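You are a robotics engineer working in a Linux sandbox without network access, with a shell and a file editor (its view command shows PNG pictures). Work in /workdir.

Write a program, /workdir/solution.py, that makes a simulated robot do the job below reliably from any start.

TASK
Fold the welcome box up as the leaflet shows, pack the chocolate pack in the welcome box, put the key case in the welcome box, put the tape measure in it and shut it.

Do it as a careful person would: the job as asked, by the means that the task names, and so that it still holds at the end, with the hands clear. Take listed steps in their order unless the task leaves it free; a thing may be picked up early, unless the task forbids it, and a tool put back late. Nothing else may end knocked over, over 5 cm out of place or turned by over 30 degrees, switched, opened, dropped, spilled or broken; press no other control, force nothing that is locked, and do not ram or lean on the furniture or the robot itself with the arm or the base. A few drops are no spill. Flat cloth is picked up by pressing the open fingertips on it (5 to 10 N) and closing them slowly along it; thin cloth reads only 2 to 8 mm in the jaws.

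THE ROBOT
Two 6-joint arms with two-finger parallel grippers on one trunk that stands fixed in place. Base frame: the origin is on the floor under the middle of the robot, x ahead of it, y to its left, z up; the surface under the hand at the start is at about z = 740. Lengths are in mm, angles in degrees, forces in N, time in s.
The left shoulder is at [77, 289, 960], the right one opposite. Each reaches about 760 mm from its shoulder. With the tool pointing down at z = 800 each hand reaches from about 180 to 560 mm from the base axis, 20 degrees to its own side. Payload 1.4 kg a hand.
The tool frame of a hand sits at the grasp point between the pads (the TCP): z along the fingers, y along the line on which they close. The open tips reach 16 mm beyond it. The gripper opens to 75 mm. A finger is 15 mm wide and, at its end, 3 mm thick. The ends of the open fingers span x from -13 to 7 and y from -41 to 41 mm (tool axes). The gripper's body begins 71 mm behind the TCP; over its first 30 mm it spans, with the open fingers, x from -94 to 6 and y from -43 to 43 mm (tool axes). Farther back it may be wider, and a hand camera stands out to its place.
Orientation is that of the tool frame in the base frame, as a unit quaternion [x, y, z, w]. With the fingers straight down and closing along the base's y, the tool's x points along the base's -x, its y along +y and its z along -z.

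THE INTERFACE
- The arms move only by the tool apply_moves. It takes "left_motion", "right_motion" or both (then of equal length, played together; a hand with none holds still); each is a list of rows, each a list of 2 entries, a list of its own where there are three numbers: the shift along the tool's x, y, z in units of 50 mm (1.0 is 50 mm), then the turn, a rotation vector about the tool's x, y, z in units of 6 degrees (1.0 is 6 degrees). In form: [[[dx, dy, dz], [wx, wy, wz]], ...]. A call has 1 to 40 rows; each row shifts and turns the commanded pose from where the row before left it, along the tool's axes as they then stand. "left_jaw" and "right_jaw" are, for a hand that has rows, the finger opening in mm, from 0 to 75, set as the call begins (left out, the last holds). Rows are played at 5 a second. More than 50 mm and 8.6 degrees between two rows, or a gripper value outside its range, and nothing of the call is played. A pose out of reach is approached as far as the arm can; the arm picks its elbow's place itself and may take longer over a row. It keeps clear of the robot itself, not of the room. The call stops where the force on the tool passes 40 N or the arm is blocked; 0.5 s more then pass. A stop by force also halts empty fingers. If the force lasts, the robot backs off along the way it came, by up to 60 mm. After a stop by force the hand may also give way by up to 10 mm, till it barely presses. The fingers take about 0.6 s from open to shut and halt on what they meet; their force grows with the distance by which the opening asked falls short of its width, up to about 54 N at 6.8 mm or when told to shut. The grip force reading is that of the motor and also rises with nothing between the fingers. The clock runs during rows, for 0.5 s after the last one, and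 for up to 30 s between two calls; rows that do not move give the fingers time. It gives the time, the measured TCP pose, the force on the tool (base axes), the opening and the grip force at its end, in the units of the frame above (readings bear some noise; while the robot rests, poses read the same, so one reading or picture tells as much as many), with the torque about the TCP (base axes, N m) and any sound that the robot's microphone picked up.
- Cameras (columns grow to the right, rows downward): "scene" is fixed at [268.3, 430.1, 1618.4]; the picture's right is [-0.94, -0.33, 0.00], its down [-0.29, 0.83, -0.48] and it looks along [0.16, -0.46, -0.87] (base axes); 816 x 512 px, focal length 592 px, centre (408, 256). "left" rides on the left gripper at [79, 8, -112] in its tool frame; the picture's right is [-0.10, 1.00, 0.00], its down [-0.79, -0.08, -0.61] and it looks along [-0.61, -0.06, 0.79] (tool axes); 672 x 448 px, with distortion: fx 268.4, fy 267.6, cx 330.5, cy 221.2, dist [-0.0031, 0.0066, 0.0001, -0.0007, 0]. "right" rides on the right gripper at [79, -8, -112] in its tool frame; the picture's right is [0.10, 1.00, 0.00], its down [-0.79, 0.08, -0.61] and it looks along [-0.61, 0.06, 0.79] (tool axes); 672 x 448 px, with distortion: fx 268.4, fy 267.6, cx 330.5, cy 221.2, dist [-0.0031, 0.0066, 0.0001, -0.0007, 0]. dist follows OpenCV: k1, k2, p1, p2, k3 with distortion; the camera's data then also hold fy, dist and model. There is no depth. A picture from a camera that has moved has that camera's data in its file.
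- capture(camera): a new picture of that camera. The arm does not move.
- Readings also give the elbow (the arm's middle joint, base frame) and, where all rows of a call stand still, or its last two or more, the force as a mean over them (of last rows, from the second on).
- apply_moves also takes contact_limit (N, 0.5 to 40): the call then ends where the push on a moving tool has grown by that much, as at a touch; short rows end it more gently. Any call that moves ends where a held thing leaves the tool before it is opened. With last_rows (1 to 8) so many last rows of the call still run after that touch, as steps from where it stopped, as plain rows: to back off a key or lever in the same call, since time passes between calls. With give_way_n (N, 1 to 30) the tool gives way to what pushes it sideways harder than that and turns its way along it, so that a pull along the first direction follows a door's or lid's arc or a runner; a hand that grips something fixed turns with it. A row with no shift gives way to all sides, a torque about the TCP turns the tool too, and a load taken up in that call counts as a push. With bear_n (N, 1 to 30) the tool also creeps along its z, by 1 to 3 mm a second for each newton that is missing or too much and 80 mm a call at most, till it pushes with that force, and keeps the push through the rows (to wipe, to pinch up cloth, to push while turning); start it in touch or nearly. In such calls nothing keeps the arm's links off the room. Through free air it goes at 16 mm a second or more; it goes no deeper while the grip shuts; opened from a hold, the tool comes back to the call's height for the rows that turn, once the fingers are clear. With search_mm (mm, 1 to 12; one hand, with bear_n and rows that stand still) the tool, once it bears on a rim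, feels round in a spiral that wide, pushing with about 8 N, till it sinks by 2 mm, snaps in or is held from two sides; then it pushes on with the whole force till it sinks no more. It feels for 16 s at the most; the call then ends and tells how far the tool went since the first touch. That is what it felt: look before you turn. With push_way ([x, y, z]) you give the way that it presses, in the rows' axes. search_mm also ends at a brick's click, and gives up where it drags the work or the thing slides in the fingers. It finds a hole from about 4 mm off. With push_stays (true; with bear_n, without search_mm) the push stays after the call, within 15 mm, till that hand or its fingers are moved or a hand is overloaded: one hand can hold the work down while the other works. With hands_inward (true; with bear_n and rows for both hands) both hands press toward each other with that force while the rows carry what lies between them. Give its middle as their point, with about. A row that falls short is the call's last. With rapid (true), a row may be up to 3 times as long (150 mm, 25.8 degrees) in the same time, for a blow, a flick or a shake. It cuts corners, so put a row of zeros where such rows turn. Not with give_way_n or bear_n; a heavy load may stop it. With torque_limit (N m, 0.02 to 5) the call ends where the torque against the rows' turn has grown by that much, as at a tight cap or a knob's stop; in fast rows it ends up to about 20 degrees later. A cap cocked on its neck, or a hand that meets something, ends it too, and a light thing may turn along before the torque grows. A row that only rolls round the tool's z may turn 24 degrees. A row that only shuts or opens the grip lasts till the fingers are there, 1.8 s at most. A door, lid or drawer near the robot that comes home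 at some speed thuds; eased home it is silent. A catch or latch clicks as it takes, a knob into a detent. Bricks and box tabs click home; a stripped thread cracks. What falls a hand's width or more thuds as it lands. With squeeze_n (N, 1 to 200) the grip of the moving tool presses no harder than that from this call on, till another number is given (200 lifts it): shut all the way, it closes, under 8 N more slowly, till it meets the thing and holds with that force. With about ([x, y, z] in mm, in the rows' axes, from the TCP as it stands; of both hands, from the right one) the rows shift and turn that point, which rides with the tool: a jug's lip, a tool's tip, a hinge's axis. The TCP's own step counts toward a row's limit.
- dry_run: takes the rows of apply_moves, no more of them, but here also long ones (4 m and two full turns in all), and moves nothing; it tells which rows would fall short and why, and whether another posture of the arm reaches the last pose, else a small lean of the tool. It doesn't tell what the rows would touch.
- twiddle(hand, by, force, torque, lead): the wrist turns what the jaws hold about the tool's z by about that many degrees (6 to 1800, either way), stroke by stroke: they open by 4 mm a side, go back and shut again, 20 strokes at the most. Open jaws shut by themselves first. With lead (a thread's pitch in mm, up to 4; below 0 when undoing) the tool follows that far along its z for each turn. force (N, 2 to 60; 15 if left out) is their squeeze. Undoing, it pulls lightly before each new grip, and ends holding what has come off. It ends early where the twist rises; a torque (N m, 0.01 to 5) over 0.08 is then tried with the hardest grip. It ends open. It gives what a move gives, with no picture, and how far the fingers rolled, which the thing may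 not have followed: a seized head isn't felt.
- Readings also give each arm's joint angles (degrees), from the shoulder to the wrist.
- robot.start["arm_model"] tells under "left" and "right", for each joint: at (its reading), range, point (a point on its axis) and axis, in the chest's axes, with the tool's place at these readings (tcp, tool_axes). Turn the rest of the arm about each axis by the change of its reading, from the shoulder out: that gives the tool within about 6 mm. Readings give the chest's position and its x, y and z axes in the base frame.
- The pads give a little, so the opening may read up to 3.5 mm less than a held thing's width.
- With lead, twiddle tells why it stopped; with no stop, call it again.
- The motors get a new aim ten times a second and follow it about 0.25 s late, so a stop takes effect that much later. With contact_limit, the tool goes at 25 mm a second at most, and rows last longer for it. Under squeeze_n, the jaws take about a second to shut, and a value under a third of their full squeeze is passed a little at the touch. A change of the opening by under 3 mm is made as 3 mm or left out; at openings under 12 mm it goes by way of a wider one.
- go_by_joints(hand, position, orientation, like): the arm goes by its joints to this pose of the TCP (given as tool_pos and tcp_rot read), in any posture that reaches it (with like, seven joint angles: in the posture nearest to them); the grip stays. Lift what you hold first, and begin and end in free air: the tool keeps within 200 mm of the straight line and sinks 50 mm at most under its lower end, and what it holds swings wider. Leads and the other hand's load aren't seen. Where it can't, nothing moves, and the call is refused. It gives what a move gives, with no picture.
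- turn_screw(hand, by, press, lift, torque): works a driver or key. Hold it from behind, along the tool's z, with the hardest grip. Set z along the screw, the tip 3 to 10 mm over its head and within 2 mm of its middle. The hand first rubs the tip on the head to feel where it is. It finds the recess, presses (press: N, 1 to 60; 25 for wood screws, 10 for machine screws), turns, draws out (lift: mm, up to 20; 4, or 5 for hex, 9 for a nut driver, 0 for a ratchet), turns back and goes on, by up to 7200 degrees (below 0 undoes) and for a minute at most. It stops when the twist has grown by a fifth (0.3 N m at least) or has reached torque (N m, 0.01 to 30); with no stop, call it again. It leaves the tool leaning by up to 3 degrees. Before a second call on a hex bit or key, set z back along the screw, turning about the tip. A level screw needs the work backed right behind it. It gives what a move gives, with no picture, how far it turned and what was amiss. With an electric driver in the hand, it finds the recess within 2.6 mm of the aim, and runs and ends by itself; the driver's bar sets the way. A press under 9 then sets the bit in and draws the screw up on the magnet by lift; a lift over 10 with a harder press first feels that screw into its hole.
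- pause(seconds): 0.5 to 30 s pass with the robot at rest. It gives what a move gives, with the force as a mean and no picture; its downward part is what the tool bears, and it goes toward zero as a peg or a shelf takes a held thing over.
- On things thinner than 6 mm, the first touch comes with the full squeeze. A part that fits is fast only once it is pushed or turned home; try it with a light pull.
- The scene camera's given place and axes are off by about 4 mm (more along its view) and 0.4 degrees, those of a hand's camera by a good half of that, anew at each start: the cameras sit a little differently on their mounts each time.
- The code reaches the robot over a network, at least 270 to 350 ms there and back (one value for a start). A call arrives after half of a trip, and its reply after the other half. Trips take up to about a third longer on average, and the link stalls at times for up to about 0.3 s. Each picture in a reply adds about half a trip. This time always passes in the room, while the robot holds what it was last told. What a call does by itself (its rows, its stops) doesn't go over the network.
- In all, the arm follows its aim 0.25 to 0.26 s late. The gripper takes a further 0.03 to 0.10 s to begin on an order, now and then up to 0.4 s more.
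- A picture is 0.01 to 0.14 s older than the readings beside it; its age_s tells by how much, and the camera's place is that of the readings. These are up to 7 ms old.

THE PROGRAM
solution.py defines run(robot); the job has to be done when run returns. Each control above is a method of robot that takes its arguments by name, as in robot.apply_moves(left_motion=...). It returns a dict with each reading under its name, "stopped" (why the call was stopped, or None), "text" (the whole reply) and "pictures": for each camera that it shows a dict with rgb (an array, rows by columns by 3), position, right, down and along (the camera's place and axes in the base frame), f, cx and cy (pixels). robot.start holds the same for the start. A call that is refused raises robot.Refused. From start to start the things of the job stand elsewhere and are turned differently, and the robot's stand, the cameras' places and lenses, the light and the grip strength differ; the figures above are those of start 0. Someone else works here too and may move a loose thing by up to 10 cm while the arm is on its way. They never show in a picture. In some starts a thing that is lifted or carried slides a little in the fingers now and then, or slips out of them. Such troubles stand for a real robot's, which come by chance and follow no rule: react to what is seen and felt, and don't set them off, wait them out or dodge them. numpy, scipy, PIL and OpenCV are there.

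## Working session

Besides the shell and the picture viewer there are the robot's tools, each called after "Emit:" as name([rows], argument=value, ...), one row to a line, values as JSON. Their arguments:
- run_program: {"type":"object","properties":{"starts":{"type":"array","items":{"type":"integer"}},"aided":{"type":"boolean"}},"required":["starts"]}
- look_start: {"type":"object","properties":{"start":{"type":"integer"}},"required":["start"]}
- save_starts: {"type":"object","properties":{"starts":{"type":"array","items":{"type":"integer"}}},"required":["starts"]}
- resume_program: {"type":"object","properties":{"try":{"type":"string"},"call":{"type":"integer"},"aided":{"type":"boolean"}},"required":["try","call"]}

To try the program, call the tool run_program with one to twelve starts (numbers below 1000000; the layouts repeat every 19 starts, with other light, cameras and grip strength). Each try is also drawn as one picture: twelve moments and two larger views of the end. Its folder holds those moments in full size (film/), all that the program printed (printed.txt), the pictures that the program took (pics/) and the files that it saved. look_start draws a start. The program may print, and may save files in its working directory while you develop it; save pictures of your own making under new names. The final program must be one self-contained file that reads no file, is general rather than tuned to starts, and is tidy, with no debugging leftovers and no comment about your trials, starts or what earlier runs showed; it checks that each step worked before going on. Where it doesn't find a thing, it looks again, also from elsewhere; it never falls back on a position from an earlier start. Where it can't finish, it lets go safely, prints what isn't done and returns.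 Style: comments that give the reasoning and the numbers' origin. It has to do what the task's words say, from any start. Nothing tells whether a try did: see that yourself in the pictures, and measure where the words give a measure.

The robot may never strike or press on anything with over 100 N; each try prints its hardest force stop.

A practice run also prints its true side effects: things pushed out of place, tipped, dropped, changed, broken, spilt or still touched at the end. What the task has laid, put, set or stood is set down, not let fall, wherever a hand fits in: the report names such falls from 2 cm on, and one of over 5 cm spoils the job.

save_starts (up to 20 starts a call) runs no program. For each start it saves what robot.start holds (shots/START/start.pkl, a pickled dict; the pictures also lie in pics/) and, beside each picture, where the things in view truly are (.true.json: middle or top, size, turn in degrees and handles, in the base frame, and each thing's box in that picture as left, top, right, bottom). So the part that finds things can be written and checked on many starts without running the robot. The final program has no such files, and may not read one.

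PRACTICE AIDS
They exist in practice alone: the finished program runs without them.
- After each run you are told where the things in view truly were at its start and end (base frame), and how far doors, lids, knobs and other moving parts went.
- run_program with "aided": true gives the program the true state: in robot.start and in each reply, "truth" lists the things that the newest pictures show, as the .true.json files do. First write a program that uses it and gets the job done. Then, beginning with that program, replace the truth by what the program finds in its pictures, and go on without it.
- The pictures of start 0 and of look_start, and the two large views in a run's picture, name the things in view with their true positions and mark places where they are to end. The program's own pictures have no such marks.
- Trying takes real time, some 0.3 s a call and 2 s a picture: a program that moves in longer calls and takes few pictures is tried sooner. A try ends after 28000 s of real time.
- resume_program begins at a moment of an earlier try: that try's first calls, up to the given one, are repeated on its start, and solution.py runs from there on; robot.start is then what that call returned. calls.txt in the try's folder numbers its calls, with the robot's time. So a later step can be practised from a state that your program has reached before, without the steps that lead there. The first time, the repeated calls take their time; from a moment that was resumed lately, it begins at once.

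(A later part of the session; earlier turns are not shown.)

```bash
cd /workdir; cat dev/p/90_lid.py dev/p/70_slide.py; tail -75 runs/107_start2022/calls.txt | tr '\n' ';'; ls runs/107_start2022/pics/*.png | tail -24 | xargs -n1 basename | tr '\n' ' '
```

```text
# ---------------------------------------------------------------- the lid

def tuck_frame(lid, tuck):
    return lid_frame(lid) @ pose([0, 0, LID], turn([0, -tuck, 0]))


def both(function):
    return {hand: function(hand) for hand in HANDS}


def open_lid(rig):
    """Bend the lid back, out of the way of the hands that pack."""
    hand, other = HANDS

    def holder(z):
        return floor_holder(rig, other, z)

    def against(lid):
        return inbox(rig, hand, carry(lid_frame(lid), [-7, 50, 100]), 0, 40, 78)

    rig.travel({other: holder(110), hand: inbox(rig, hand, (-20, 120, 180), 0, 40, 78)}, jaws=dict.fromkeys(HANDS, 0))
    rig.move({other: holder(15), hand: against(rig.angles["lid"] + 15)})
    rig.hold_down(other, holder(5), 15)
    angles = np.linspace(rig.angles["lid"], -50, 5)
    rig.angles["lid"] = -22
    rig.move({hand: [against(a) for a in angles]}, 100,
             push={hand: [box_vector(rig, hand, 2 * lid_frame(a)[:3, 0]) for a in angles]})
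    rig.wait(8)
    rig.move({hand: [against(a) for a in (-30, -10, 10)]}, push={hand: np.zeros((3, 3))})
    rig.let_up()
    rig.move({other: [holder(20), holder(120)], hand: [against(10), inbox(rig, hand, (-10, 150, 180), 0, 30, 78)]}, 160)
    rig.belief.box_moved(4, 2)


def swing_wings(rig):
    """Pinch both wings and fold them in. The hands' pulls cancel, so the box needs no holding."""
    lid = rig.angles["lid"]
    begin = both(lambda hand: rig.angles[hand + " wing"] + 8)

    def wing(hand, angle, lid, *place):
        return on_wing(rig, hand, angle, lid, 90, *place)

    rig.travel(both(lambda h: wing(h, begin[h], lid, 90, 70)), jaws=dict.fromkeys(HANDS, 50))
    rig.move(both(lambda h: wing(h, begin[h], lid)), 80)
    rig.move({}, jaws=dict.fromkeys(HANDS, 0), wait=4)
    state(rig, 'pinch %.1f %.1f' % (rig.width('left'), rig.width('right')))  # dev
    if min(rig.width(hand) for hand in HANDS) < 1:
        raise Snag("the fingers missed a wing")
    rig.angles.update({"lid": 3, "left wing": 52, "right wing": 52})
    rig.move(both(lambda h: [wing(h, a, lid) for a in np.linspace(begin[h], 70, 5)[1:]]), 140, push=dict.fromkeys(HANDS, -2 * UP))
    # The lid is brought upright on the way, where the next step reaches it best.
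    rig.move(both(lambda h: [wing(h, 70, a) for a in np.linspace(lid, 16, 4)[1:]]), 80, push=dict.fromkeys(HANDS, -3 * UP))
    for hand in HANDS:      # one at a time, or the wrists would meet
        rig.move({hand: [wing(hand, a, 16) for a in (80, 90, 100)]}, 120)
        state(rig, 'up')  # dev
        rig.wait(7)
        rig.move({hand: [wing(hand, a, 16) for a in (85, 70)]}, 140)
    rig.move(both(lambda h: wing(h, 55, 6)), 100, push=dict.fromkeys(HANDS, np.zeros(3)))
    rig.move({}, jaws=dict.fromkeys(HANDS, 24), wait=2)
    rig.move(both(lambda h: wing(h, 55, 6, 80, 70)))
    rig.belief.box_moved(5, 3)


def clamp_wings(rig):
    """Squeeze each wing almost flat against the lid between the jaws, so that it then stands square.

    The pads do not slide on card, so the front fingertip follows the arc of one point of the wing."""
    lid = rig.angles["lid"]

    def clamp(hand, wing, opening, lid=lid, radius=46.0, drawn=0.0):
        point = (opening / 2 - CARD / 2 - radius * sind(wing), 92.5 + radius * cosd(wing) + drawn, 64)
        return rig.belief.box() @ lid_frame(lid) @ sided(hand, point, -90, 57)

    def inward(hand, newtons):
        return box_vector(rig, hand, (0, -newtons, 0))

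    begin = min(rig.angles[hand + " wing"] for hand in HANDS)
    rig.travel(both(lambda h: clamp(h, begin, 60, drawn=40)), jaws=dict.fromkeys(HANDS, 60))
    rig.move(both(lambda h: clamp(h, begin, 60, drawn=4)))
    rig.angles.update({"lid": 5, "left wing": 90, "right wing": 90})
    rig.move(both(lambda h: [clamp(h, a, 60) for a in np.linspace(begin, 105, 5)[1:]]), 60, push=both(lambda h: inward(h, 2.5)))
    state(rig, 'in')  # dev
    for wing, opening in ((120, 48), (134, 39), (146, 30), (156, 21)):
        rig.move(both(lambda h: clamp(h, wing, opening)), 60, jaws=dict.fromkeys(HANDS, opening), wait=1,
                 push=both(lambda h: inward(h, np.clip(rig.firmer(h) @ inward(h, 1), 1, 6))))
        state(rig, str(wing))  # dev
    rig.move(both(lambda h: clamp(h, 156, 21, 10)), 100)
    state(rig, 'clamped')  # dev
    rig.wait(SET_TIME)
    rig.move(both(lambda h: clamp(h, 125, 48, 8)), jaws=dict.fromkeys(HANDS, 48), push=dict.fromkeys(HANDS, np.zeros(3)), wait=1)
    rig.move(both(lambda h: [clamp(h, 90, 56, 8), clamp(h, 90, 56, 8, drawn=60)]), 80, jaws=dict.fromkeys(HANDS, 56))
    rig.belief.box_moved(5, 3)


TUCK_REST = 55.0    # a crease springs back to 0.6 of the angle that it was held at, here 94 degrees


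def crease_tuck(rig):
    """Fold the tuck flap. The lid is leant back as the flap comes down, or the wrist could not follow it."""
    hand, other = HANDS
    lid, tuck = rig.angles["lid"], rig.angles["tuck"]

    def on_tuck(lid, tuck, v=60.0, radius=33.0):
        return rig.belief.box() @ tuck_frame(lid, tuck) @ sided(hand, (0, v, radius), -90, 36)

    rig.travel({other: on_front(rig, other, 90, 105), hand: on_tuck(lid, tuck, 125, 75)}, jaws={other: 30, hand: 50})
    rig.move({other: on_front(rig, other, 90), hand: on_tuck(lid, tuck)}, 100)
    rig.move({}, jaws=dict.fromkeys(HANDS, 0), wait=4)
    state(rig, 'pinch %.1f %.1f' % (rig.width('left'), rig.width('right')))  # dev
    if min(rig.width(h) for h in HANDS) < 1:
        raise Snag("the fingers missed the tuck flap or the front wall")
    rig.angles.update(lid=0, tuck=TUCK_REST)
    stations = [s for s in ((9, 20), (2, 40), (-6, 60), (-15, 80), (-24, 100)) if s[1] > tuck + 8]
    rig.move({hand: [on_tuck(*s) for s in stations]}, 100)
    state(rig, 'creased')  # dev
    rig.wait(8)
    rig.move({hand: [on_tuck(-15, 80), on_tuck(-4, 62)]}, 140)
    rig.move({}, jaws={hand: 30, other: 24}, wait=2)
    rig.move({hand: on_tuck(-4, 62, 125, 75), other: on_front(rig, other, 90, 110)})
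    rig.belief.box_moved(4, 2)


FORK = 40.0     # how far from the tuck flap's crease the fingertips bear on the flap and on the lid


def fork(rig, point, opening, tilt, finger):
    """The left hand's front (-1) or rear (1) fingertip on `point`, the jaws' line rising by `tilt` to the back."""
    middle = point - finger * opening / 2 * np.array([cosd(tilt), 0, sind(tilt)])
    return inbox(rig, "left", (middle[0], 5, middle[2]), -90, 42, 90 + tilt) @ pose([-6, 0, 0])


def on_lid(rig, lid, opening, tilt, off=CARD / 2):
    return fork(rig, carry(lid_frame(lid), [off, 0, LID - FORK]), opening, tilt, 1)


def onto_lid(rig, lid, newtons):
    """A push square to the lid. Straight down, it would let the fingertip slide back along the slope."""
    return box_vector(rig, "left", -newtons * lid_frame(lid)[:3, 0])


def flap_is_inside(rig, lid):
    """Whether the half shut box's outline fits better with the tuck flap behind the front wall than sticking out."""
    fit = expected_box(rig, [rig.view(hand) for hand in HANDS])[0]
    fit.state = fit.with_creases({"lid": lid, "tuck": 104})
    fit.climb()
    areas = [sum(map(View.cover, fit.views, fit.frames(fit.with_creases({"tuck": tuck})))) for tuck in (104, 75, 60, 45)]
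    log('flap', np.round(areas - areas[0]), fit.state[:3] - fit.expected[:3])  # dev
    return np.argmax(areas) == 0


def backstop(rig, away):
    """The right hand's shut fingertips behind the back wall, or drawn `away` to the right by that share of 110 mm.

    The hand leans away from the box as far as the arm reaches, because the fingers thicken by 18 degrees."""
    def leaning(lean, away):
        point = (HALF_DEPTH + 4.5 + 8 * away, 55 + 110 * away, 52 + 50 * away ** 2)
        return inbox(rig, "right", point, -90, 62 - 8 * away) @ pose(TIP, turn([lean * (away - 1), 0, 0])) @ pose(-TIP)

    return leaning(next((a for a in range(20, 0, -2) if rig.posture("right", leaning(a, 0))[1] > 7), 0), away)


def tuck_in(rig):
    """Push the jaws over the edge between lid and tuck flap, which bends the flap in, and swing the lid down.

    The flap has to be bent by 108 degrees to pass the front wall, but not for long: its spring is what keeps the lid shut.
    The fingertips slide freely on the card. So the lid is taken ahead until its spring holds it against the rear
    fingertip, which fixes both angles. The 3 N that this takes would slide the box, so the other hand pushes back."""
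    hand, other = HANDS
    radius, wide, narrow = 42.0, 54.0, 50.0

    def down_the_lid(tuck, opening=wide):
        return np.sqrt((opening - 2) ** 2 - (radius * sind(tuck)) ** 2) - radius * cosd(tuck)

    def astride(lid, tuck, off=CARD / 2, opening=wide):
        rear = carry(lid_frame(lid), [0, 0, LID - down_the_lid(tuck, opening)])
        back, _, up = rear - carry(tuck_frame(lid, tuck), [0, 0, radius])
        # While the lid is nearly upright, the arm reaches only with the hand leaning toward the robot.
        tilt = max(np.degrees(np.arctan2(up, back)), 16 - lid)
        return fork(rig, carry(tuck_frame(lid, tuck), [off, 0, radius]), opening, tilt, -1)

    def braced(push):
        return {hand: box_vector(rig, hand, push), other: box_vector(rig, other, (-0.8 * max(push[0], 0), 0, 0))}

    def springs(lid, tuck):
        # The flap's crease takes 4 N mm a degree, the lid's 4.8.
        on_flap = 4 * (tuck - TUCK_REST) / radius
        on_top = max(4.8 * lid - on_flap * (radius + LID * cosd(tuck)), 0) / (LID - down_the_lid(tuck))
        return braced(-on_flap * tuck_frame(lid, tuck)[:3, 0] - on_top * lid_frame(lid)[:3, 0])

    def firmer():
        back, _, up = rig.firmer(hand) @ rig.belief.box()[:3, :3]
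        return braced((np.clip(back, 0, 4), 0, np.clip(up, -8, -3)))

    above = astride(0, TUCK_REST, 25)
    rig.travel({hand: [rig.eased(hand, above @ pose([0, 0, -70])), above], other: [backstop(rig, 1), backstop(rig, 0.2)]},
               jaws={hand: wide, other: 0})
    rig.angles.update(lid=35, tuck=62)      # what they spring back to if this fails
    # In one quick move, before the lid's crease yields.
    stations = (0, TUCK_REST), (10, 60), (24, 66), (44, 76), (51, 88), (49, 102), (47, 118)
    rig.move({hand: [astride(*s) for s in stations], other: [backstop(rig, 0.2)] + [backstop(rig, 0)] * 6}, 150,
             push=both(lambda h: [springs(*s)[h] for s in stations]))
    probe(rig, 'in', wide)  # dev
    for lid in (50, 56, 62):
        rig.move({hand: astride(lid, 118, opening=narrow)}, 120, jaws={hand: narrow}, push=firmer())
        probe(rig, str(lid), narrow)  # dev
    # The flap's end is now about 15 mm below the front wall's top; the lid runs some 4 degrees ahead of the hand.
    for lid, wider, tilt in ((68, 58, 22), (70, 70, 8)):
        rig.move({hand: on_lid(rig, lid, wider, tilt)}, 100, jaws={hand: wider},
                 push={hand: onto_lid(rig, lid, 5), other: np.zeros(3)})
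        probe(rig, 'open', wider)  # dev
    rig.travel({other: [backstop(rig, 0.5), backstop(rig, 1)]})
    rig.travel({other: lookout(rig, other)}, jaws={other: 75})
    if not flap_is_inside(rig, 70):
        raise Snag("the tuck flap stayed outside")


def lift_lid(rig):
    """Swing a half shut lid back up by the end of its tuck flap, and keep it there until its crease has set anew."""
    hand, lid, tuck = "left", rig.angles["lid"], rig.angles["tuck"]

    def under(angle, off=0.0, drawn=0.0):
        # The flap's end bears on the front finger's pad and gives way by 0.4 of the lid's turn.
        # Tilted by more than 45 degrees, the wrist would meet the shelf.
        bent = tuck - 0.4 * (lid - angle)
        end = pose(carry(tuck_frame(angle, bent), [0, 0, TUCK]), turn([0, -min(angle + bent, 45), 0]))
        return rig.belief.box() @ end @ sided(hand, (35 - off, 45, drawn - 22), -90, 36)

    rig.travel({hand: under(lid, 12, 50)}, jaws={hand: 70})
    rig.move({hand: under(lid, 12)}, 80)
    state(rig, 'under', [hand])  # dev
    rig.angles.update(lid=3, tuck=tuck - 0.3 * lid)
    # Slowly, so that the crease yields on the way and the push stays too light to slide the box.
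    for angles in np.linspace(lid, -12, 9).reshape(3, 3):
        rig.move({hand: [under(a) for a in angles]}, 25)
        state(rig, 'lifted', [hand])  # dev
    rig.wait(8)
    state(rig, 'held', [hand])  # dev
    rig.move({hand: [under(0, 15), under(0, 25, 60)]}, 100)
    rig.belief.box_moved(10, 4)


def shut_lid(rig):
    """Bring the tuck flap in, unless it is, and keep the lid pressed down with the rear fingertip until its crease has set."""
    hand = "left"
    if rig.angles["lid"] < 65:
        tuck_in(rig)
    else:
        rig.travel({hand: [rig.eased(hand, on_lid(rig, 70, 70, 8, off)) for off in (90, 10)]}, jaws={hand: 70})
    rig.angles.update(lid=90, tuck=90)
    # The front finger is kept high and outside, where it cannot land on the front wall.
    stations = (76, 0), (83, -6), (90, -10)
    rig.move({hand: [on_lid(rig, lid, 70, tilt) for lid, tilt in stations]}, 60,
             push={hand: [onto_lid(rig, lid, 6) for lid, _ in stations]})
    state(rig, 'down', [hand])  # dev
    rig.move({}, push={hand: -12 * UP})
    rig.wait(SET_TIME)
    rig.move({}, push={hand: np.zeros(3)})
    rig.move({hand: on_lid(rig, 90, 70, -10, 70)}, 80)
    state(rig, 'left', [hand])  # dev
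    rig.belief.box_moved(6, 4)


# ---------------------------------------------------------------- sliding the blank about

def resting(point, rotation, opening=0.0):
    """The tool pose whose lowest fingertip corner is at the height of `point`, the tips' middle right above it."""
    T = tip_at(point, rotation)
    T[2, 3] += 5.5 * abs(rotation[2, 0]) + (3 + opening / 2) * abs(rotation[2, 1])
    return T


def needed_pitch(hand, point):
    """Straight down, a hand reaches 480 mm from its shoulder; leaning gains 4 mm a degree. This keeps 50 mm in hand."""
    return max(0.0, (np.hypot(point[0] - 60, point[1] - 300 * SIDE[hand]) - 430) / 4)


def swing_places(start, goal):
    """The blank's way from one place to another. It turns before it goes farther out, to keep its lid off the leaflet."""
    return [start + [t * t, t, t] * (goal - start) for t in np.linspace(0, 1, 13)]


def swing_blank(rig, goal):
    """Turn and shift the flat blank between two fingertips that stand in opposite corners of its outline."""
    start = place_of(rig.belief.box())
    way = np.sign(goal[2])
    near = "left" if way > 0 else "right"

    def through(*stations):
        paths = {hand: [] for hand in HANDS}
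        for place, inward, height in stations:
            for hand in HANDS:
                corner = np.array([way * (65.0 - 0.4 * inward), 159.0 - inward, 0]) * SIDE[hand]
                point = carry(box_at(place), corner + [0, 0, height])
                paths[hand].append(resting(point, attitude(-60 * way if hand == near else 0, needed_pitch(hand, point))))
        return paths

    rig.travel(through((start, -14, 50)), jaws=dict.fromkeys(HANDS, 0))
    rig.move(through((start, -14, 8)))
    rig.settle(*HANDS)
    # The card is 2.7 mm thick, so the tips must stay right on the table: 3 N hold them there, once they have landed softly.
    rig.move(through((start, -14, 0)), 12, push=dict.fromkeys(HANDS, -UP))
    rig.move(through((start, -14, 0), (start, 8, 0)), 40, push=dict.fromkeys(HANDS, [-3 * UP] * 2))
    state(rig, 'in')  # dev
    rig.move(through(*[(place, 8, 0) for place in swing_places(start, goal)[1:]]), 90)
    line = rig.tip("left") - rig.tip("right")
    place = np.r_[(rig.tip("left") + rig.tip("right"))[:2] / 2,
                  np.degrees(np.arctan2(line[1], line[0]) - np.arctan2(159, way * 65))]
    rig.belief.box_moved(4, 2, place)
    state(rig, 'there')  # dev
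    rig.move(through((place, -10, 2), (place, -10, 70)), 100, push=dict.fromkeys(HANDS, np.zeros((2, 3))))


def shift_box(rig, goal):
    """Slide the box toward `goal` by its front wall, as far as a wrist can turn in one go."""
    start, front = place_of(rig.belief.box()), rig.angles["front"]

    def grip(hand, yaw, share, rise=0.0):
        # The fingers lie along the wall, 18 mm below its top and beside the notch in its middle.
        B = box_at(start + share * (goal - start))
        point = [-HALF_DEPTH - (50 + rise) * cosd(front), 30 * SIDE[hand], (50 + rise) * sind(front)]
        return B @ tip_at(point, turn([0, front - 90, 0]) @ attitude(yaw, 12 * (yaw * SIDE[hand] < 0)))

    def span(hand, yaw):
        rooms = [rig.posture(hand, grip(hand, yaw, share, rise))[1] for share in np.linspace(0, 1, 11) for rise in (0, 45)]
        return np.sum(np.minimum.accumulate(rooms)[1::2] > 6) - 1

    hands = HANDS if abs(start[2]) < 25 else ["left" if start[2] < 0 else "right"]
    hand, yaw = max([(h, y * SIDE[h]) for h in hands for y in (-90, 90)], key=lambda choice: span(*choice))
    share = span(hand, yaw) / 10
    if share <= 0:
        raise Snag("the front wall is out of reach")
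    rig.travel({hand: [grip(hand, yaw, 0, 60)]}, jaws={hand: 44})
    rig.move({hand: grip(hand, yaw, 0)}, 100)
    rig.move({}, jaws={hand: 0}, wait=3)
    state(rig, 'pinch %.1f' % rig.width(hand), [hand])  # dev
    if rig.width(hand) < 1:
        raise Snag("the fingers missed the front wall")
    rig.move({hand: [grip(hand, yaw, t * share) for t in np.linspace(0, 1, 7)[1:]]}, 120)
    rig.belief.box_moved(5, 4, start + share * (goal - start))
    rig.move({}, jaws={hand: 30}, wait=2)
    rig.move({hand: rig.eased(hand, grip(hand, yaw, share, 60))})
418 926.5 s apply_moves;419 930.0 s apply_moves;420 930.4 s capture;421 930.9 s capture;422 934.5 s apply_moves;423 936.1 s apply_moves;424 938.2 s apply_moves;425 941.6 s apply_moves;426 950.5 s pause;427 952.1 s apply_moves;428 953.8 s apply_moves;429 955.5 s apply_moves;430 959.0 s apply_moves;431 959.3 s capture;432 959.8 s capture;433 964.8 s apply_moves;434 968.5 s apply_moves;435 969.8 s apply_moves;436 970.8 s apply_moves;437 972.1 s apply_moves;438 973.6 s apply_moves;439 975.1 s apply_moves;440 978.4 s apply_moves;441 980.5 s apply_moves;442 980.8 s capture;443 981.3 s capture;444 983.4 s apply_moves;445 984.7 s apply_moves;446 997.6 s pause;447 999.0 s apply_moves;448 1000.9 s apply_moves;449 1004.4 s apply_moves;450 1004.8 s capture;451 1005.3 s capture;452 1008.3 s apply_moves;453 1008.7 s capture;454 1009.2 s capture;455 1022.9 s apply_moves;456 1026.2 s apply_moves;457 1027.9 s apply_moves;458 1030.1 s apply_moves;459 1032.2 s apply_moves;460 1034.3 s apply_moves;461 1043.1 s pause;462 1045.3 s apply_moves;463 1048.8 s apply_moves;464 1049.2 s capture;465 1049.8 s capture;466 1053.5 s apply_moves;467 1055.2 s apply_moves;468 1057.8 s apply_moves;469 1060.5 s apply_moves;470 1063.1 s apply_moves;471 1072.0 s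 pause;472 1074.3 s apply_moves;473 1077.9 s apply_moves;474 1078.2 s capture;475 1078.7 s capture;476 1082.3 s apply_moves;477 1084.0 s apply_moves;478 1086.6 s apply_moves;479 1089.3 s apply_moves;480 1091.9 s apply_moves;481 1100.8 s pause;482 1103.1 s apply_moves;483 1106.6 s apply_moves;484 1106.9 s capture;485 1107.4 s capture;486 1109.1 s apply_moves;487 1110.7 s apply_moves;488 1113.0 s apply_moves;489 1113.4 s capture;490 1114.0 s capture;491 1115.4 s apply_moves;492 1117.0 s apply_moves;429_left.png 430_right.png 448_left.png 449_right.png 463_left.png 464_right.png 472_left.png 473_right.png 484_left.png 485_right.png 495_left.png 496_right.png 503_left.png 504_right.png 507_left.png 508_right.png 518_left.png 519_right.png 529_left.png 530_right.png 539_left.png 540_right.png 544_left.png 545_right.png 
```

View /workdir/runs/107_start2022/film.png

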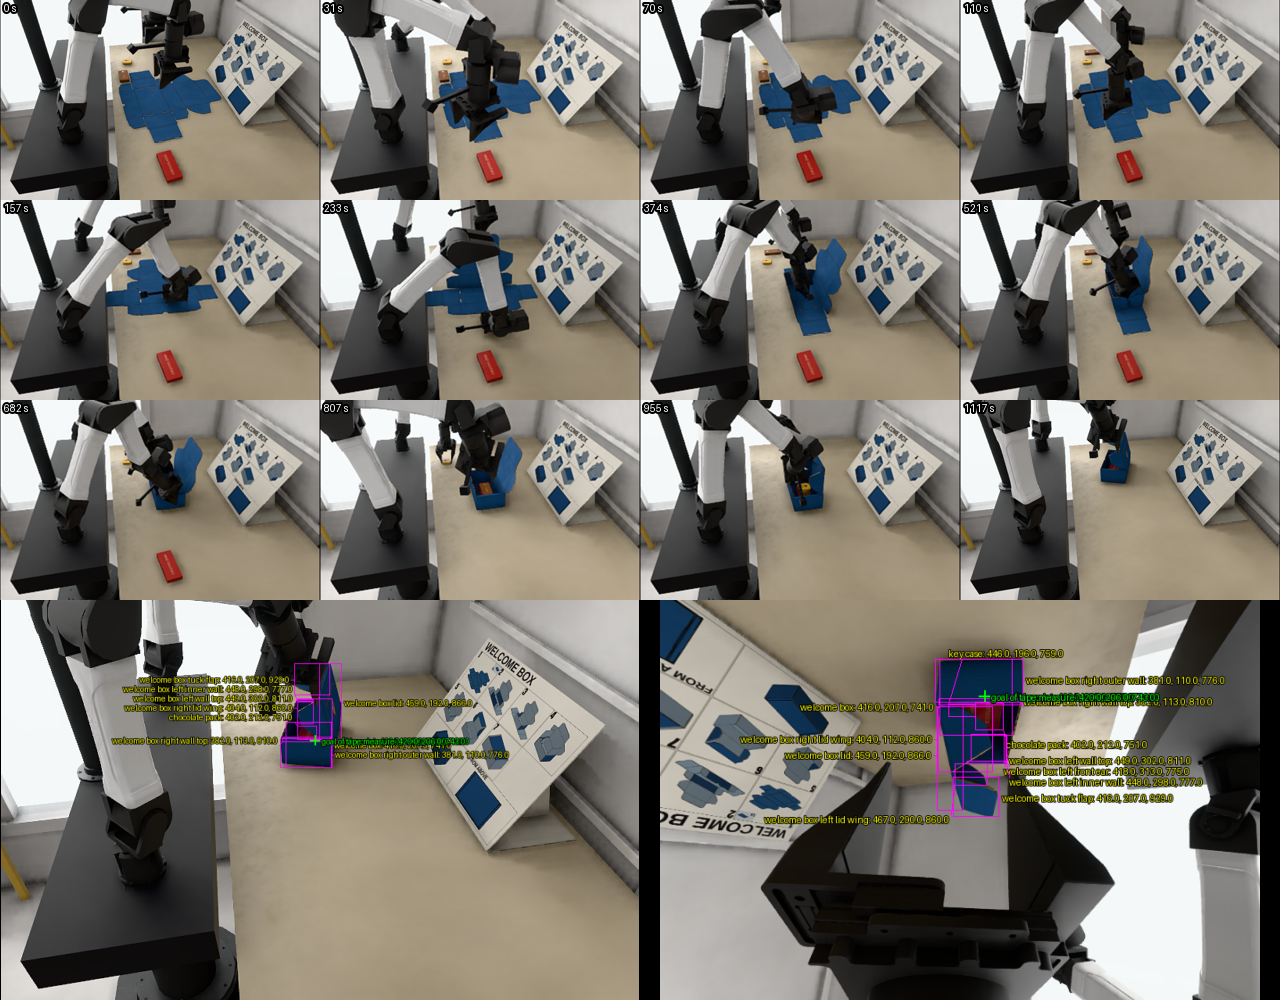

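```bash
cd /workdir; python3 - <<'E'
import cv2, numpy as np
R='runs/107_start2022/pics/'
def im(n):
    a=cv2.imread(R+n+'.png')[20:320,130:530]; a=cv2.resize(a,None,fx=1.1,fy=1.1); cv2.putText(a,n,(4,18),0,0.6,(0,0,255),2); return a
rows=[['484_left','495_left','503_left','507_left'],['485_right','496_right','504_right','508_right'],['518_left','519_right','529_left','530_right']]
cv2.imwrite('/tmp/m.png',np.vstack([np.hstack([im(n) for n in r]) for r in rows]))
E
```

```text
(no output)
```

View /tmp/m.png

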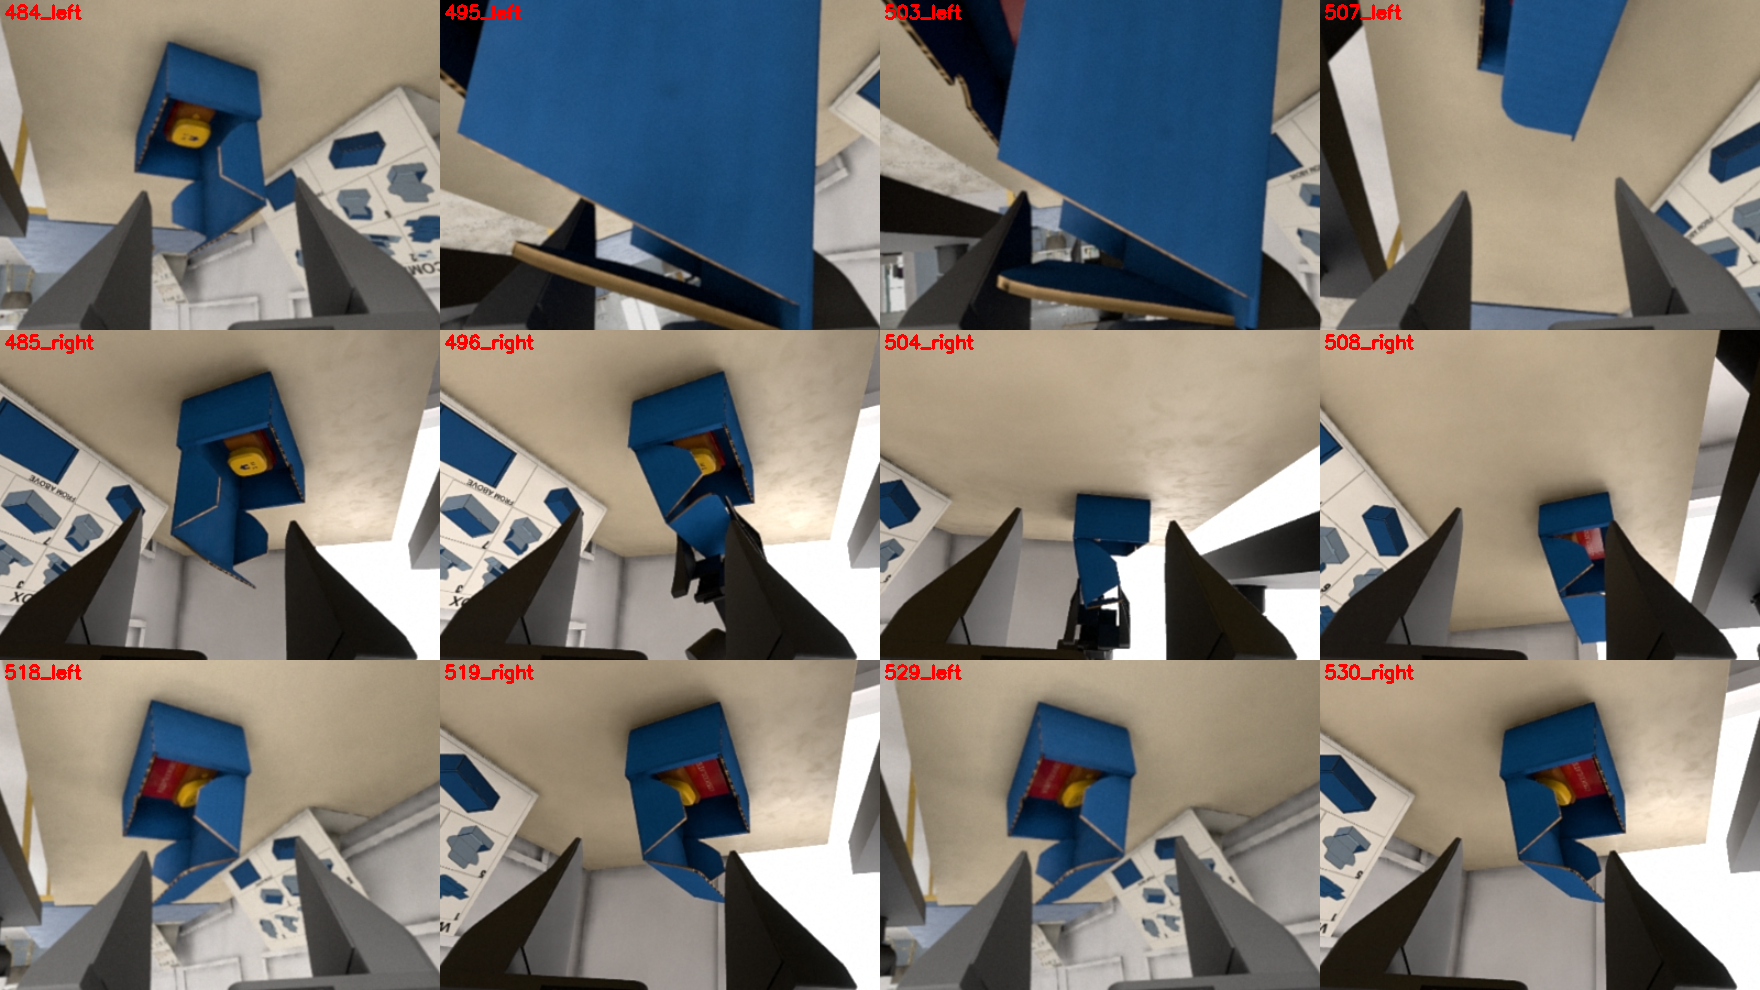

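```bash
cd /workdir; cat > solution.py <<'E'
import numpy as np, cv2
def run(robot):
    r = robot.start
    print(r['left_tool_pos'], r['left_force'], r['right_tool_pos'], r['right_force'], r['left_grip_width'])
    seen = {}
    for c in ('left', 'right', 'scene'):
        r = robot.capture(camera=c)
        cv2.imwrite(f'p_{c}.png', r['pictures'][c]['rgb'][..., ::-1])
        for t in r.get('truth') or []: seen[t['name']] = t
    print([(n[12:], t['now']) for n, t in seen.items() if 'now' in t and ('wing' in n or 'lid' in n or 'tuck' in n)])
    print([(n, t['centre'], t['yaw'], t.get('tilt')) for n, t in seen.items() if 'now' not in t and 'centre' in t])
E
```

```text
(no output)
```

Emit:
resume_program(try="107_start2022", call=433, aided=true)

```text
start 2022: the program ran to its end; ended at 967 s after 3 calls; force stops 0; side effects: none; picture: runs/108_start2022/film.png
truly, at the start (base frame, mm): welcome box middle [350.0, -25.0, 741.0], turned -85.0 degrees; chocolate pack middle [347.0, -386.0, 748.0], turned 97.0 degrees; welcome box inside top [354.0, -24.0, 743.0], turned -85.0 degrees; key case middle [245.0, 184.0, 748.0], turned 92.0 degrees; tape measure middle [275.0, 328.0, 748.0], turned 81.0 degrees; welcome box right outer wall middle [363.0, -162.0, 741.0], turned to -0.0 degrees (shut 90.0, open 0.0); welcome box right wall top middle [366.0, -200.0, 741.0], turned to 0.0 degrees (shut 90.0, open 0.0); welcome box left wall top middle [333.0, 150.0, 741.0], turned to 0.0 degrees (shut 90.0, open 0.0); welcome box left inner wall middle [329.0, 187.0, 741.0], turned to 0.0 degrees (shut 90.0, open 0.0); welcome box right inner wall middle [370.0, -237.0, 741.0], turned to 0.0 degrees (shut 90.0, open 0.0); welcome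 box left outer wall middle [337.0, 113.0, 741.0], turned to -0.0 degrees (shut 90.0, open 0.0); welcome box right front ear middle [270.0, -159.0, 741.0], turned to -0.0 degrees (shut 90.0, open 0.0); welcome box left back ear middle [429.0, 110.0, 741.0], turned to 0.0 degrees (shut 90.0, open 0.0); welcome box right back ear middle [453.0, -142.0, 741.0], turned to 0.0 degrees (shut 90.0, open 0.0); welcome box left front ear middle [246.0, 92.0, 741.0], turned to -0.0 degrees (shut 90.0, open 0.0); welcome box front wall middle [257.0, -34.0, 741.0], turned to 0.0 degrees (shut 90.0, open 0.0)
truly, at the end (base frame, mm): welcome box middle [409.0, -1.0, 741.0], turned -90.0 degrees; chocolate pack middle [410.0, -1.0, 751.0], turned -89.0 degrees; key case middle [412.0, -2.0, 767.0], turned 90.0 degrees; tape measure middle [414.0, -2.0, 783.0], turned -88.0 degrees; welcome box right back ear middle [443.0, -101.0, 775.0], turned to 89.5 degrees (shut 90.0, open 0.0); welcome box tuck flap middle [446.0, -1.0, 943.0], turned to 54.9 degrees (shut 90.0, open 0.0); welcome box right wall top middle [410.0, -101.0, 810.0], turned to 91.3 degrees (shut 90.0, open 0.0); welcome box right outer wall middle [410.0, -104.0, 776.0], turned to 89.6 degrees (shut 90.0, open 0.0); welcome box right lid wing middle [445.0, -94.0, 868.0], turned to 86.9 degrees (shut 90.0, open 0.0); welcome box back wall middle [469.0, 0.0, 776.0], turned to 89.2 degrees (shut 90.0, open 0.0); welcome box lid middle [470.0, 0.0, 868.0], turned to -0.0 degrees (shut 90.0, open 0.0); welcome box left lid wing middle [444.0, 94.0, 868.0], turned to 85.0 degrees (shut 90.0, open 0.0); welcome box front wall middle [350.0, -1.0, 776.0], turned to 89.8 degrees (shut 90.0, open 0.0); welcome box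 left inner wall middle [409.0, 96.0, 776.0], turned to 88.9 degrees (shut 90.0, open 0.0); welcome box left wall top middle [409.0, 99.0, 810.0], turned to 90.5 degrees (shut 90.0, open 0.0); welcome box left outer wall middle [409.0, 103.0, 776.0], turned to 89.6 degrees (shut 90.0, open 0.0)
truly, parts that move: welcome box right outer wall turns from 90 (shut) to 0 (open) degrees: -0 at the start, -0 to 90.4 on the way, 89.6 at the end; welcome box right wall top turns from 90 (shut) to 0 (open) degrees: 0 at the start, 0 to 99.7 on the way, 91.3 at the end; welcome box left wall top turns from 90 (shut) to 0 (open) degrees: 0 at the start, 0 to 93 on the way, 90.5 at the end; welcome box left inner wall turns from 90 (shut) to 0 (open) degrees: 0 at the start, -5.9 to 109.5 on the way, 88.9 at the end; welcome box right inner wall turns from 90 (shut) to 0 (open) degrees: 0 at the start, -5.3 to 99.1 on the way, 88.1 at the end; welcome box left outer wall turns from 90 (shut) to 0 (open) degrees: -0 at the start, -0 to 90.4 on the way, 89.6 at the end; welcome box right front ear turns from 90 (shut) to 0 (open) degrees: -0 at the start, -12.7 to 151.2 on the way, 89.5 at the end; welcome box left back ear turns from 90 (shut) to 0 (open) degrees: 0 at the start, -22.3 to 145.3 on the way, 89.5 at the end
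[469.4, 8.3, 996.5] [-0.5, 0.9, 0.3] [475.4, -91.8, 799.4] [1.8, 0.1, -0.3] 53.8
[('tuck flap', 54.9), ('right lid wing', 86.9), ('lid', -0.0), ('left lid wing', 85.0)]
[('welcome box', [409.0, -1.0, 741.0], -90.0, 0), ('chocolate pack', [410.0, -1.0, 751.0], -89.0, 0), ('key case', [412.0, -2.0, 767.0], 90.0, 0), ('tape measure', [414.0, -2.0, 783.0], -88.0, 0)]
```

Emit:
resume_program(try="107_start2022", call=434, aided=true)

```text
start 2022: the program ran to its end; ended at 970 s after 3 calls; force stops 0; side effects: welcome box back is still touched; welcome box lid is still touched; welcome box flap is still touched; picture: runs/109_start2022/film.png
truly, at the start (base frame, mm): welcome box middle [350.0, -25.0, 741.0], turned -85.0 degrees; chocolate pack middle [347.0, -386.0, 748.0], turned 97.0 degrees; welcome box inside top [354.0, -24.0, 743.0], turned -85.0 degrees; key case middle [245.0, 184.0, 748.0], turned 92.0 degrees; tape measure middle [275.0, 328.0, 748.0], turned 81.0 degrees; welcome box right outer wall middle [363.0, -162.0, 741.0], turned to -0.0 degrees (shut 90.0, open 0.0); welcome box right wall top middle [366.0, -200.0, 741.0], turned to 0.0 degrees (shut 90.0, open 0.0); welcome box left wall top middle [333.0, 150.0, 741.0], turned to 0.0 degrees (shut 90.0, open 0.0); welcome box left inner wall middle [329.0, 187.0, 741.0], turned to 0.0 degrees (shut 90.0, open 0.0); welcome box right inner wall middle [370.0, -237.0, 741.0], turned to 0.0 degrees (shut 90.0, open 0.0); welcome box left outer wall middle [337.0, 113.0, 741.0], turned to -0.0 degrees (shut 90.0, open 0.0); welcome box right front ear middle [270.0, -159.0, 741.0], turned to -0.0 degrees (shut 90.0, open 0.0); welcome box left back ear middle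 [429.0, 110.0, 741.0], turned to 0.0 degrees (shut 90.0, open 0.0); welcome box right back ear middle [453.0, -142.0, 741.0], turned to 0.0 degrees (shut 90.0, open 0.0); welcome box left front ear middle [246.0, 92.0, 741.0], turned to -0.0 degrees (shut 90.0, open 0.0); welcome box front wall middle [257.0, -34.0, 741.0], turned to 0.0 degrees (shut 90.0, open 0.0)
truly, at the end (base frame, mm): welcome box middle [409.0, -1.0, 741.0], turned -90.0 degrees; chocolate pack middle [410.0, -1.0, 751.0], turned -89.0 degrees; key case middle [411.0, -2.0, 767.0], turned 90.0 degrees; tape measure middle [414.0, -2.0, 783.0], turned -88.0 degrees; welcome box tuck flap middle [404.0, -1.0, 885.0], turned to 130.2 degrees (shut 90.0, open 0.0); welcome box lid middle [441.0, -1.0, 862.0], turned to 25.0 degrees (shut 90.0, open 0.0); welcome box back wall middle [467.0, 0.0, 776.0], turned to 91.1 degrees (shut 90.0, open 0.0); welcome box right wall top middle [410.0, -101.0, 810.0], turned to 91.3 degrees (shut 90.0, open 0.0); welcome box right outer wall middle [410.0, -104.0, 776.0], turned to 89.6 degrees (shut 90.0, open 0.0); welcome box right lid wing middle [419.0, -94.0, 851.0], turned to 86.9 degrees (shut 90.0, open 0.0); welcome box left lid wing middle [418.0, 94.0, 851.0], turned to 85.1 degrees (shut 90.0, open 0.0); welcome box front wall middle [350.0, -1.0, 776.0], turned to 89.8 degrees (shut 90.0, open 0.0); welcome box left inner wall middle [409.0, 96.0, 776.0], turned to 88.9 degrees (shut 90.0, open 0.0); welcome box left outer wall middle [408.0, 103.0, 776.0], turned to 89.6 degrees (shut 90.0, open 0.0); leaflet middle [769.0, -48.0, 873.0], turned -90.0 degrees
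truly, parts that move: welcome box right outer wall turns from 90 (shut) to 0 (open) degrees: -0 at the start, -0 to 89.6 on the way, 89.6 at the end; welcome box right wall top turns from 90 (shut) to 0 (open) degrees: 0 at the start, 0 to 91.3 on the way, 91.3 at the end; welcome box left wall top turns from 90 (shut) to 0 (open) degrees: 0 at the start, 0 to 90.5 on the way, 90.5 at the end; welcome box left inner wall turns from 90 (shut) to 0 (open) degrees: 0 at the start, 0 to 88.9 on the way, 88.9 at the end; welcome box right inner wall turns from 90 (shut) to 0 (open) degrees: 0 at the start, 0 to 88.1 on the way, 88.1 at the end; welcome box left outer wall turns from 90 (shut) to 0 (open) degrees: -0 at the start, -0 to 89.6 on the way, 89.6 at the end; welcome box right front ear turns from 90 (shut) to 0 (open) degrees: -0 at the start, -0 to -0 on the way, -0 at the end; welcome box left back ear turns from 90 (shut) to 0 (open) degrees: 0 at the start, 0 to 89.5 on the way, 89.5 at the end
[413.5, 2.9, 876.7] [-3.0, 1.2, 4.9] [470.6, -68.2, 794.7] [1.1, 0.5, 0.2] 54.2
[('tuck flap', 130.2), ('lid', 25.0), ('right lid wing', 86.9), ('left lid wing', 85.1)]
[('welcome box', [409.0, -1.0, 741.0], -90.0, 0), ('chocolate pack', [410.0, -1.0, 751.0], -89.0, 0), ('key case', [411.0, -2.0, 767.0], 90.0, 0), ('tape measure', [414.0, -2.0, 783.0], -88.0, 0), ('leaflet', [769.0, -48.0, 873.0], -90.0, 0)]
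```

```bash
cd /workdir; python3 dev/final.py >/dev/null; sed -n 398,421p runs/107_start2022/calls.txt | tr '\n' ';'; echo; echo; tail -52 runs/107_start2018/calls.txt | tr '\n' ';'; echo; echo; grep -n pause runs/107_start2023/calls.txt | tail -4;  tail -56 runs/107_start2023/calls.txt | head -24 | tr '\n' ';'; echo; for d in runs/09[5-8]* runs/104*; do [ -f $d/log.txt ] && awk -v d=$d '/>> squaring/{p=1} /^>> (folding the tuck|shutting)/{p=0} p&&/ (in|120|134|146|156|clamped) L|seen|STOP/{print d, $0}' $d/log.txt; done | sed -E 's/runs\///; s/ (L|R)(fe|be|o|t|i)=[0-9]+//g; s/ F=[0-9]+//; s/ B=[0-9]+//; s/,74[0-9] y/ y/' | grep " 156 \|seen\|STOP" | cut -c1-200
```

```text
398 880.6 s capture;399 883.5 s apply_moves;400 884.8 s apply_moves;401 886.7 s apply_moves;402 888.0 s apply_moves;403 889.2 s apply_moves;404 890.6 s apply_moves;405 891.8 s apply_moves;406 893.6 s apply_moves;407 906.4 s pause;408 907.9 s apply_moves;409 910.0 s apply_moves;410 913.0 s apply_moves;411 913.4 s capture;412 913.9 s capture;413 917.6 s apply_moves;414 919.3 s apply_moves;415 921.3 s apply_moves;416 923.3 s apply_moves;417 925.0 s apply_moves;418 926.5 s apply_moves;419 930.0 s apply_moves;420 930.4 s capture;421 930.9 s capture;

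391 831.0 s apply_moves;392 838.8 s pause;393 840.9 s apply_moves;394 842.9 s apply_moves;395 850.7 s pause;396 853.0 s apply_moves;397 854.6 s apply_moves;398 856.2 s apply_moves;399 857.6 s apply_moves;400 860.5 s apply_moves;401 860.8 s capture;402 861.3 s capture;403 864.4 s apply_moves;404 865.6 s apply_moves;405 867.5 s apply_moves;406 868.7 s apply_moves;407 869.9 s apply_moves;408 871.1 s apply_moves;409 872.4 s apply_moves;410 873.4 s apply_moves;411 875.2 s apply_moves;412 878.1 s apply_moves;413 880.1 s apply_moves;414 883.0 s apply_moves;415 885.0 s apply_moves;416 887.5 s apply_moves;417 888.5 s go_by_joints;418 889.5 s go_by_joints;419 889.9 s capture;420 890.4 s capture;421 891.9 s apply_moves;422 893.5 s apply_moves;423 895.8 s apply_moves;424 896.0 s capture;425 896.5 s capture;426 897.9 s apply_moves;427 899.5 s apply_moves;428 901.8 s apply_moves;429 902.1 s capture;430 902.6 s capture;431 904.0 s apply_moves;432 905.6 s apply_moves;433 907.8 s apply_moves;434 908.1 s capture;435 908.6 s capture;436 910.0 s apply_moves;437 911.6 s apply_moves;438 914.0 s apply_moves;439 914.3 s capture;440 914.8 s capture;441 916.2 s apply_moves;442 917.8 s apply_moves;

393:393 853.9 s pause
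409:409 890.9 s pause
419:419 918.1 s pause
439:439 964.7 s pause
390 842.1 s pause;391 844.1 s apply_moves;392 846.1 s apply_moves;393 853.9 s pause;394 855.9 s apply_moves;395 857.5 s apply_moves;396 859.1 s apply_moves;397 860.5 s apply_moves;398 863.5 s apply_moves;399 863.8 s capture;400 864.2 s capture;401 867.5 s apply_moves;402 868.7 s apply_moves;403 870.5 s apply_moves;404 871.7 s apply_moves;405 872.9 s apply_moves;406 874.6 s apply_moves;407 876.4 s apply_moves;408 878.1 s apply_moves;409 890.9 s pause;410 892.1 s apply_moves;411 894.1 s apply_moves;412 897.4 s apply_moves;413 897.7 s capture;
095_start14 #416 156 L (48,52,135) d(1,1,2) F(0.6,-3.8,-1.9) R (49,-53,135) d(2,-2,1) F(0.1,3.3,-1.6) | lid=1 tuck=-1 Lw=156 Rw=158 box 411,13 y-2 t0
095_start14 #423 seen 2v q0.94 err (-0.8,0.1,-0.1)  | tuck=1 Lw=92 Rw=96 box 410,12 y-2 t0
095_start15 #584 156 L (51,53,134) d(4,3,1) F(0.6,-3.5,-1.6) R (48,-52,133) d(1,-1,-0) F(-0.3,1.4,0.2) | lid=2 Lw=159 Rw=156 box 421,-3 y-5 t0
095_start15 #591 seen 2v q0.96 err (0.9,-0.1,-0.6)  | tuck=1 Lw=95 Rw=94 box 421,-3 y-4 t0
095_start17 #413 156 L (48,54,134) d(2,3,1) F(0.4,-3.3,-1.1) R (46,-51,135) d(0,0,2) F(0.5,2.8,-1.3) | lid=2 Lw=159 Rw=157 box 411,4 y0 t0
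095_start17 #420 seen 2v q0.95 err (-0.4,0.6,0.2)  | tuck=1 Lw=93 Rw=94 box 412,4 y-1 t0
095_start18 #437 156 L (47,53,133) d(1,3,-1) F(-0.1,-2.9,-1.5) R (48,-52,135) d(1,-2,2) F(0.5,2.8,-1.1) | lid=2 Lw=157 Rw=158 box 408,-4 y0 t0
095_start18 #444 seen 2v q0.97 err (-0.2,0.4,-0.4)  | tuck=1 Lw=94 Rw=95 box 409,-4 y1 t0
095_start3 #427 156 L (48,53,134) d(1,3,1) F(0.3,-2.8,-1.3) R (47,-53,133) d(1,-3,-0) F(0.3,3.5,-1.3) | lid=1 tuck=-1 Lw=158 Rw=158 box 400,10 y0 t0
095_start3 #434 seen 2v q0.97 err (-2.3,0.5,0.1)  | tuck=1 Lw=95 Rw=93 box 400,10 y0 t0
095_start4 #587 156 L (47,53,135) d(1,3,2) F(0.5,-4.2,-2.1) R (48,-52,132) d(1,-1,-1) F(-0.0,2.5,-0.2) | lid=2 Lw=158 Rw=157 box 396,-4 y0 t0
095_start4 #594 seen 2v q0.96 err (-1.4,-1.6,0.1)  | lid=3 tuck=1 Lw=93 Rw=94 box 397,-5 y0 t0
098_start19 #551 156 L (46,51,135) d(-1,1,1) F(0.3,-2.6,-0.9) R (48,-53,135) d(1,-3,1) F(0.1,3.3,-1.4) | lid=1 tuck=-2 Lw=158 Rw=159 box 423,8 y-3 t0
098_start19 #558 seen 2v q0.95 err (-1.5,0.4,-0.5)  | lid=3 Lw=95 Rw=95 box 423,13 y-1 t0
098_start19 #567 seen 2v q0.96 err (-0.4,0.8,0.1)  | lid=2 Lw=95 Rw=95 box 413,-2 y0 t0
098_start20 #420 156 L (49,52,135) d(2,2,2) F(0.3,-3.1,-1.0) R (48,-53,133) d(1,-2,-0) F(0.2,2.9,-1.5) | lid=1 Lw=158 Rw=157 box 410,7 y0 t0
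098_start20 #427 seen 2v q0.95 err (-0.1,0.5,0.0)  | lid=3 tuck=1 Lw=95 Rw=94 box 411,6 y-1 t0
098_start22    #415 STOPPED stopped in row 2 (right hand): the held thing left the tool; the commanded pose is now the measured one [0.6, 1.1, -0.2] [-0.1, -1.6, 1.3]
098_start22 #416 156 L (47,52,135) d(1,1,1) F(0.2,-2.2,-1.5) R (50,-50,138) d(4,1,5) F(0.5,2.7,-1.4) | lid=2 Lw=158 Rw=163 box 399,1 y1 t0
098_start22 #425 seen 2v q0.96 err (-1.9,-0.3,0.4)  | tuck=1 Lw=95 Rw=95 box 400,1 y1 t0
098_start23 #417 156 L (47,54,134) d(1,4,0) F(0.4,-3.8,-1.8) R (47,-51,135) d(1,-1,2) F(0.2,3.2,-1.9) | lid=1 tuck=-2 Lw=158 Rw=157 box 400,3 y-1 t0
098_start23 #424 seen 2v q0.95 err (-1.1,-0.7,0.1)  | tuck=1 Lw=95 Rw=95 box 400,3 y-1 t0
098_start25 #432 156 L (49,52,134) d(2,1,1) F(-0.3,-2.1,-0.9) R (48,-51,135) d(1,0,2) F(0.7,3.5,-1.7) | lid=1 tuck=-1 Lw=159 Rw=160 box 409,-3 y-1 t0
098_start25 #439 seen 2v q0.96 err (0.0,1.1,0.8)  | tuck=1 Lw=95 Rw=95 box 409,-3 y-1 t0
098_start26 #422 156 L (50,51,137) d(3,1,4) F(0.2,-4.2,-2.6) R (48,-52,134) d(1,-1,1) F(0.1,2.0,0.3) | lid=1 tuck=-1 Lw=159 Rw=156 box 421,-1 y-1 t0
098_start26 #429 seen 2v q0.95 err (-0.5,-0.1,0.8) Li-3 | tuck=1 Lw=96 Rw=95 box 421,-1 y-1 t0
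098_start30 #402 156 L (48,52,135) d(2,2,2) F(0.6,-3.4,-2.0) R (46,-51,135) d(0,0,2) F(0.0,2.6,-1.0) | lid=2 Lw=160 Rw=157 box 414,0 y-2 t0
098_start30 #409 seen 2v q0.96 err (-0.8,-0.6,-0.7)  | tuck=1 Lw=95 Rw=95 box 415,-1 y-2 t0
098_start34 #421 156 L (49,54,134) d(2,4,0) F(0.4,-3.5,-1.3) R (47,-53,134) d(1,-3,1) F(0.2,2.8,-1.5) | lid=1 tuck=-2 Lw=158 Rw=157 box 419,4 y-3 t0
098_start34 #428 seen 2v q0.95 err (0.3,1.7,-0.8)  | tuck=1 Lw=95 Rw=93 box 420,5 y-2 t0
104_start1026 #441 156 L (48,53,133) d(1,3,0) F(0.4,-2.8,-1.9) R (48,-52,135) d(2,-2,2) F(0.6,3.6,-2.6) | lid=1 tuck=-1 Lw=156 Rw=157 box 420,0 y1 t0
104_start1026 #448 seen 2v q0.96 err (-1.0,0.9,-0.0)  | tuck=1 Lw=94 Rw=94 box 421,0 y0 t0
104_start139 #426 156 L (48,53,133) d(1,3,-1) F(0.5,-2.9,-0.9) R (47,-52,134) d(0,-1,0) F(-0.4,2.6,-1.1) | lid=1 tuck=-1 Lw=156 Rw=158 box 405,6 y-2 t0
104_start139 #433 seen 2v q0.96 err (-0.4,1.4,-0.0)  | tuck=1 Lw=94 Rw=95 box 406,6 y-1 t0
```

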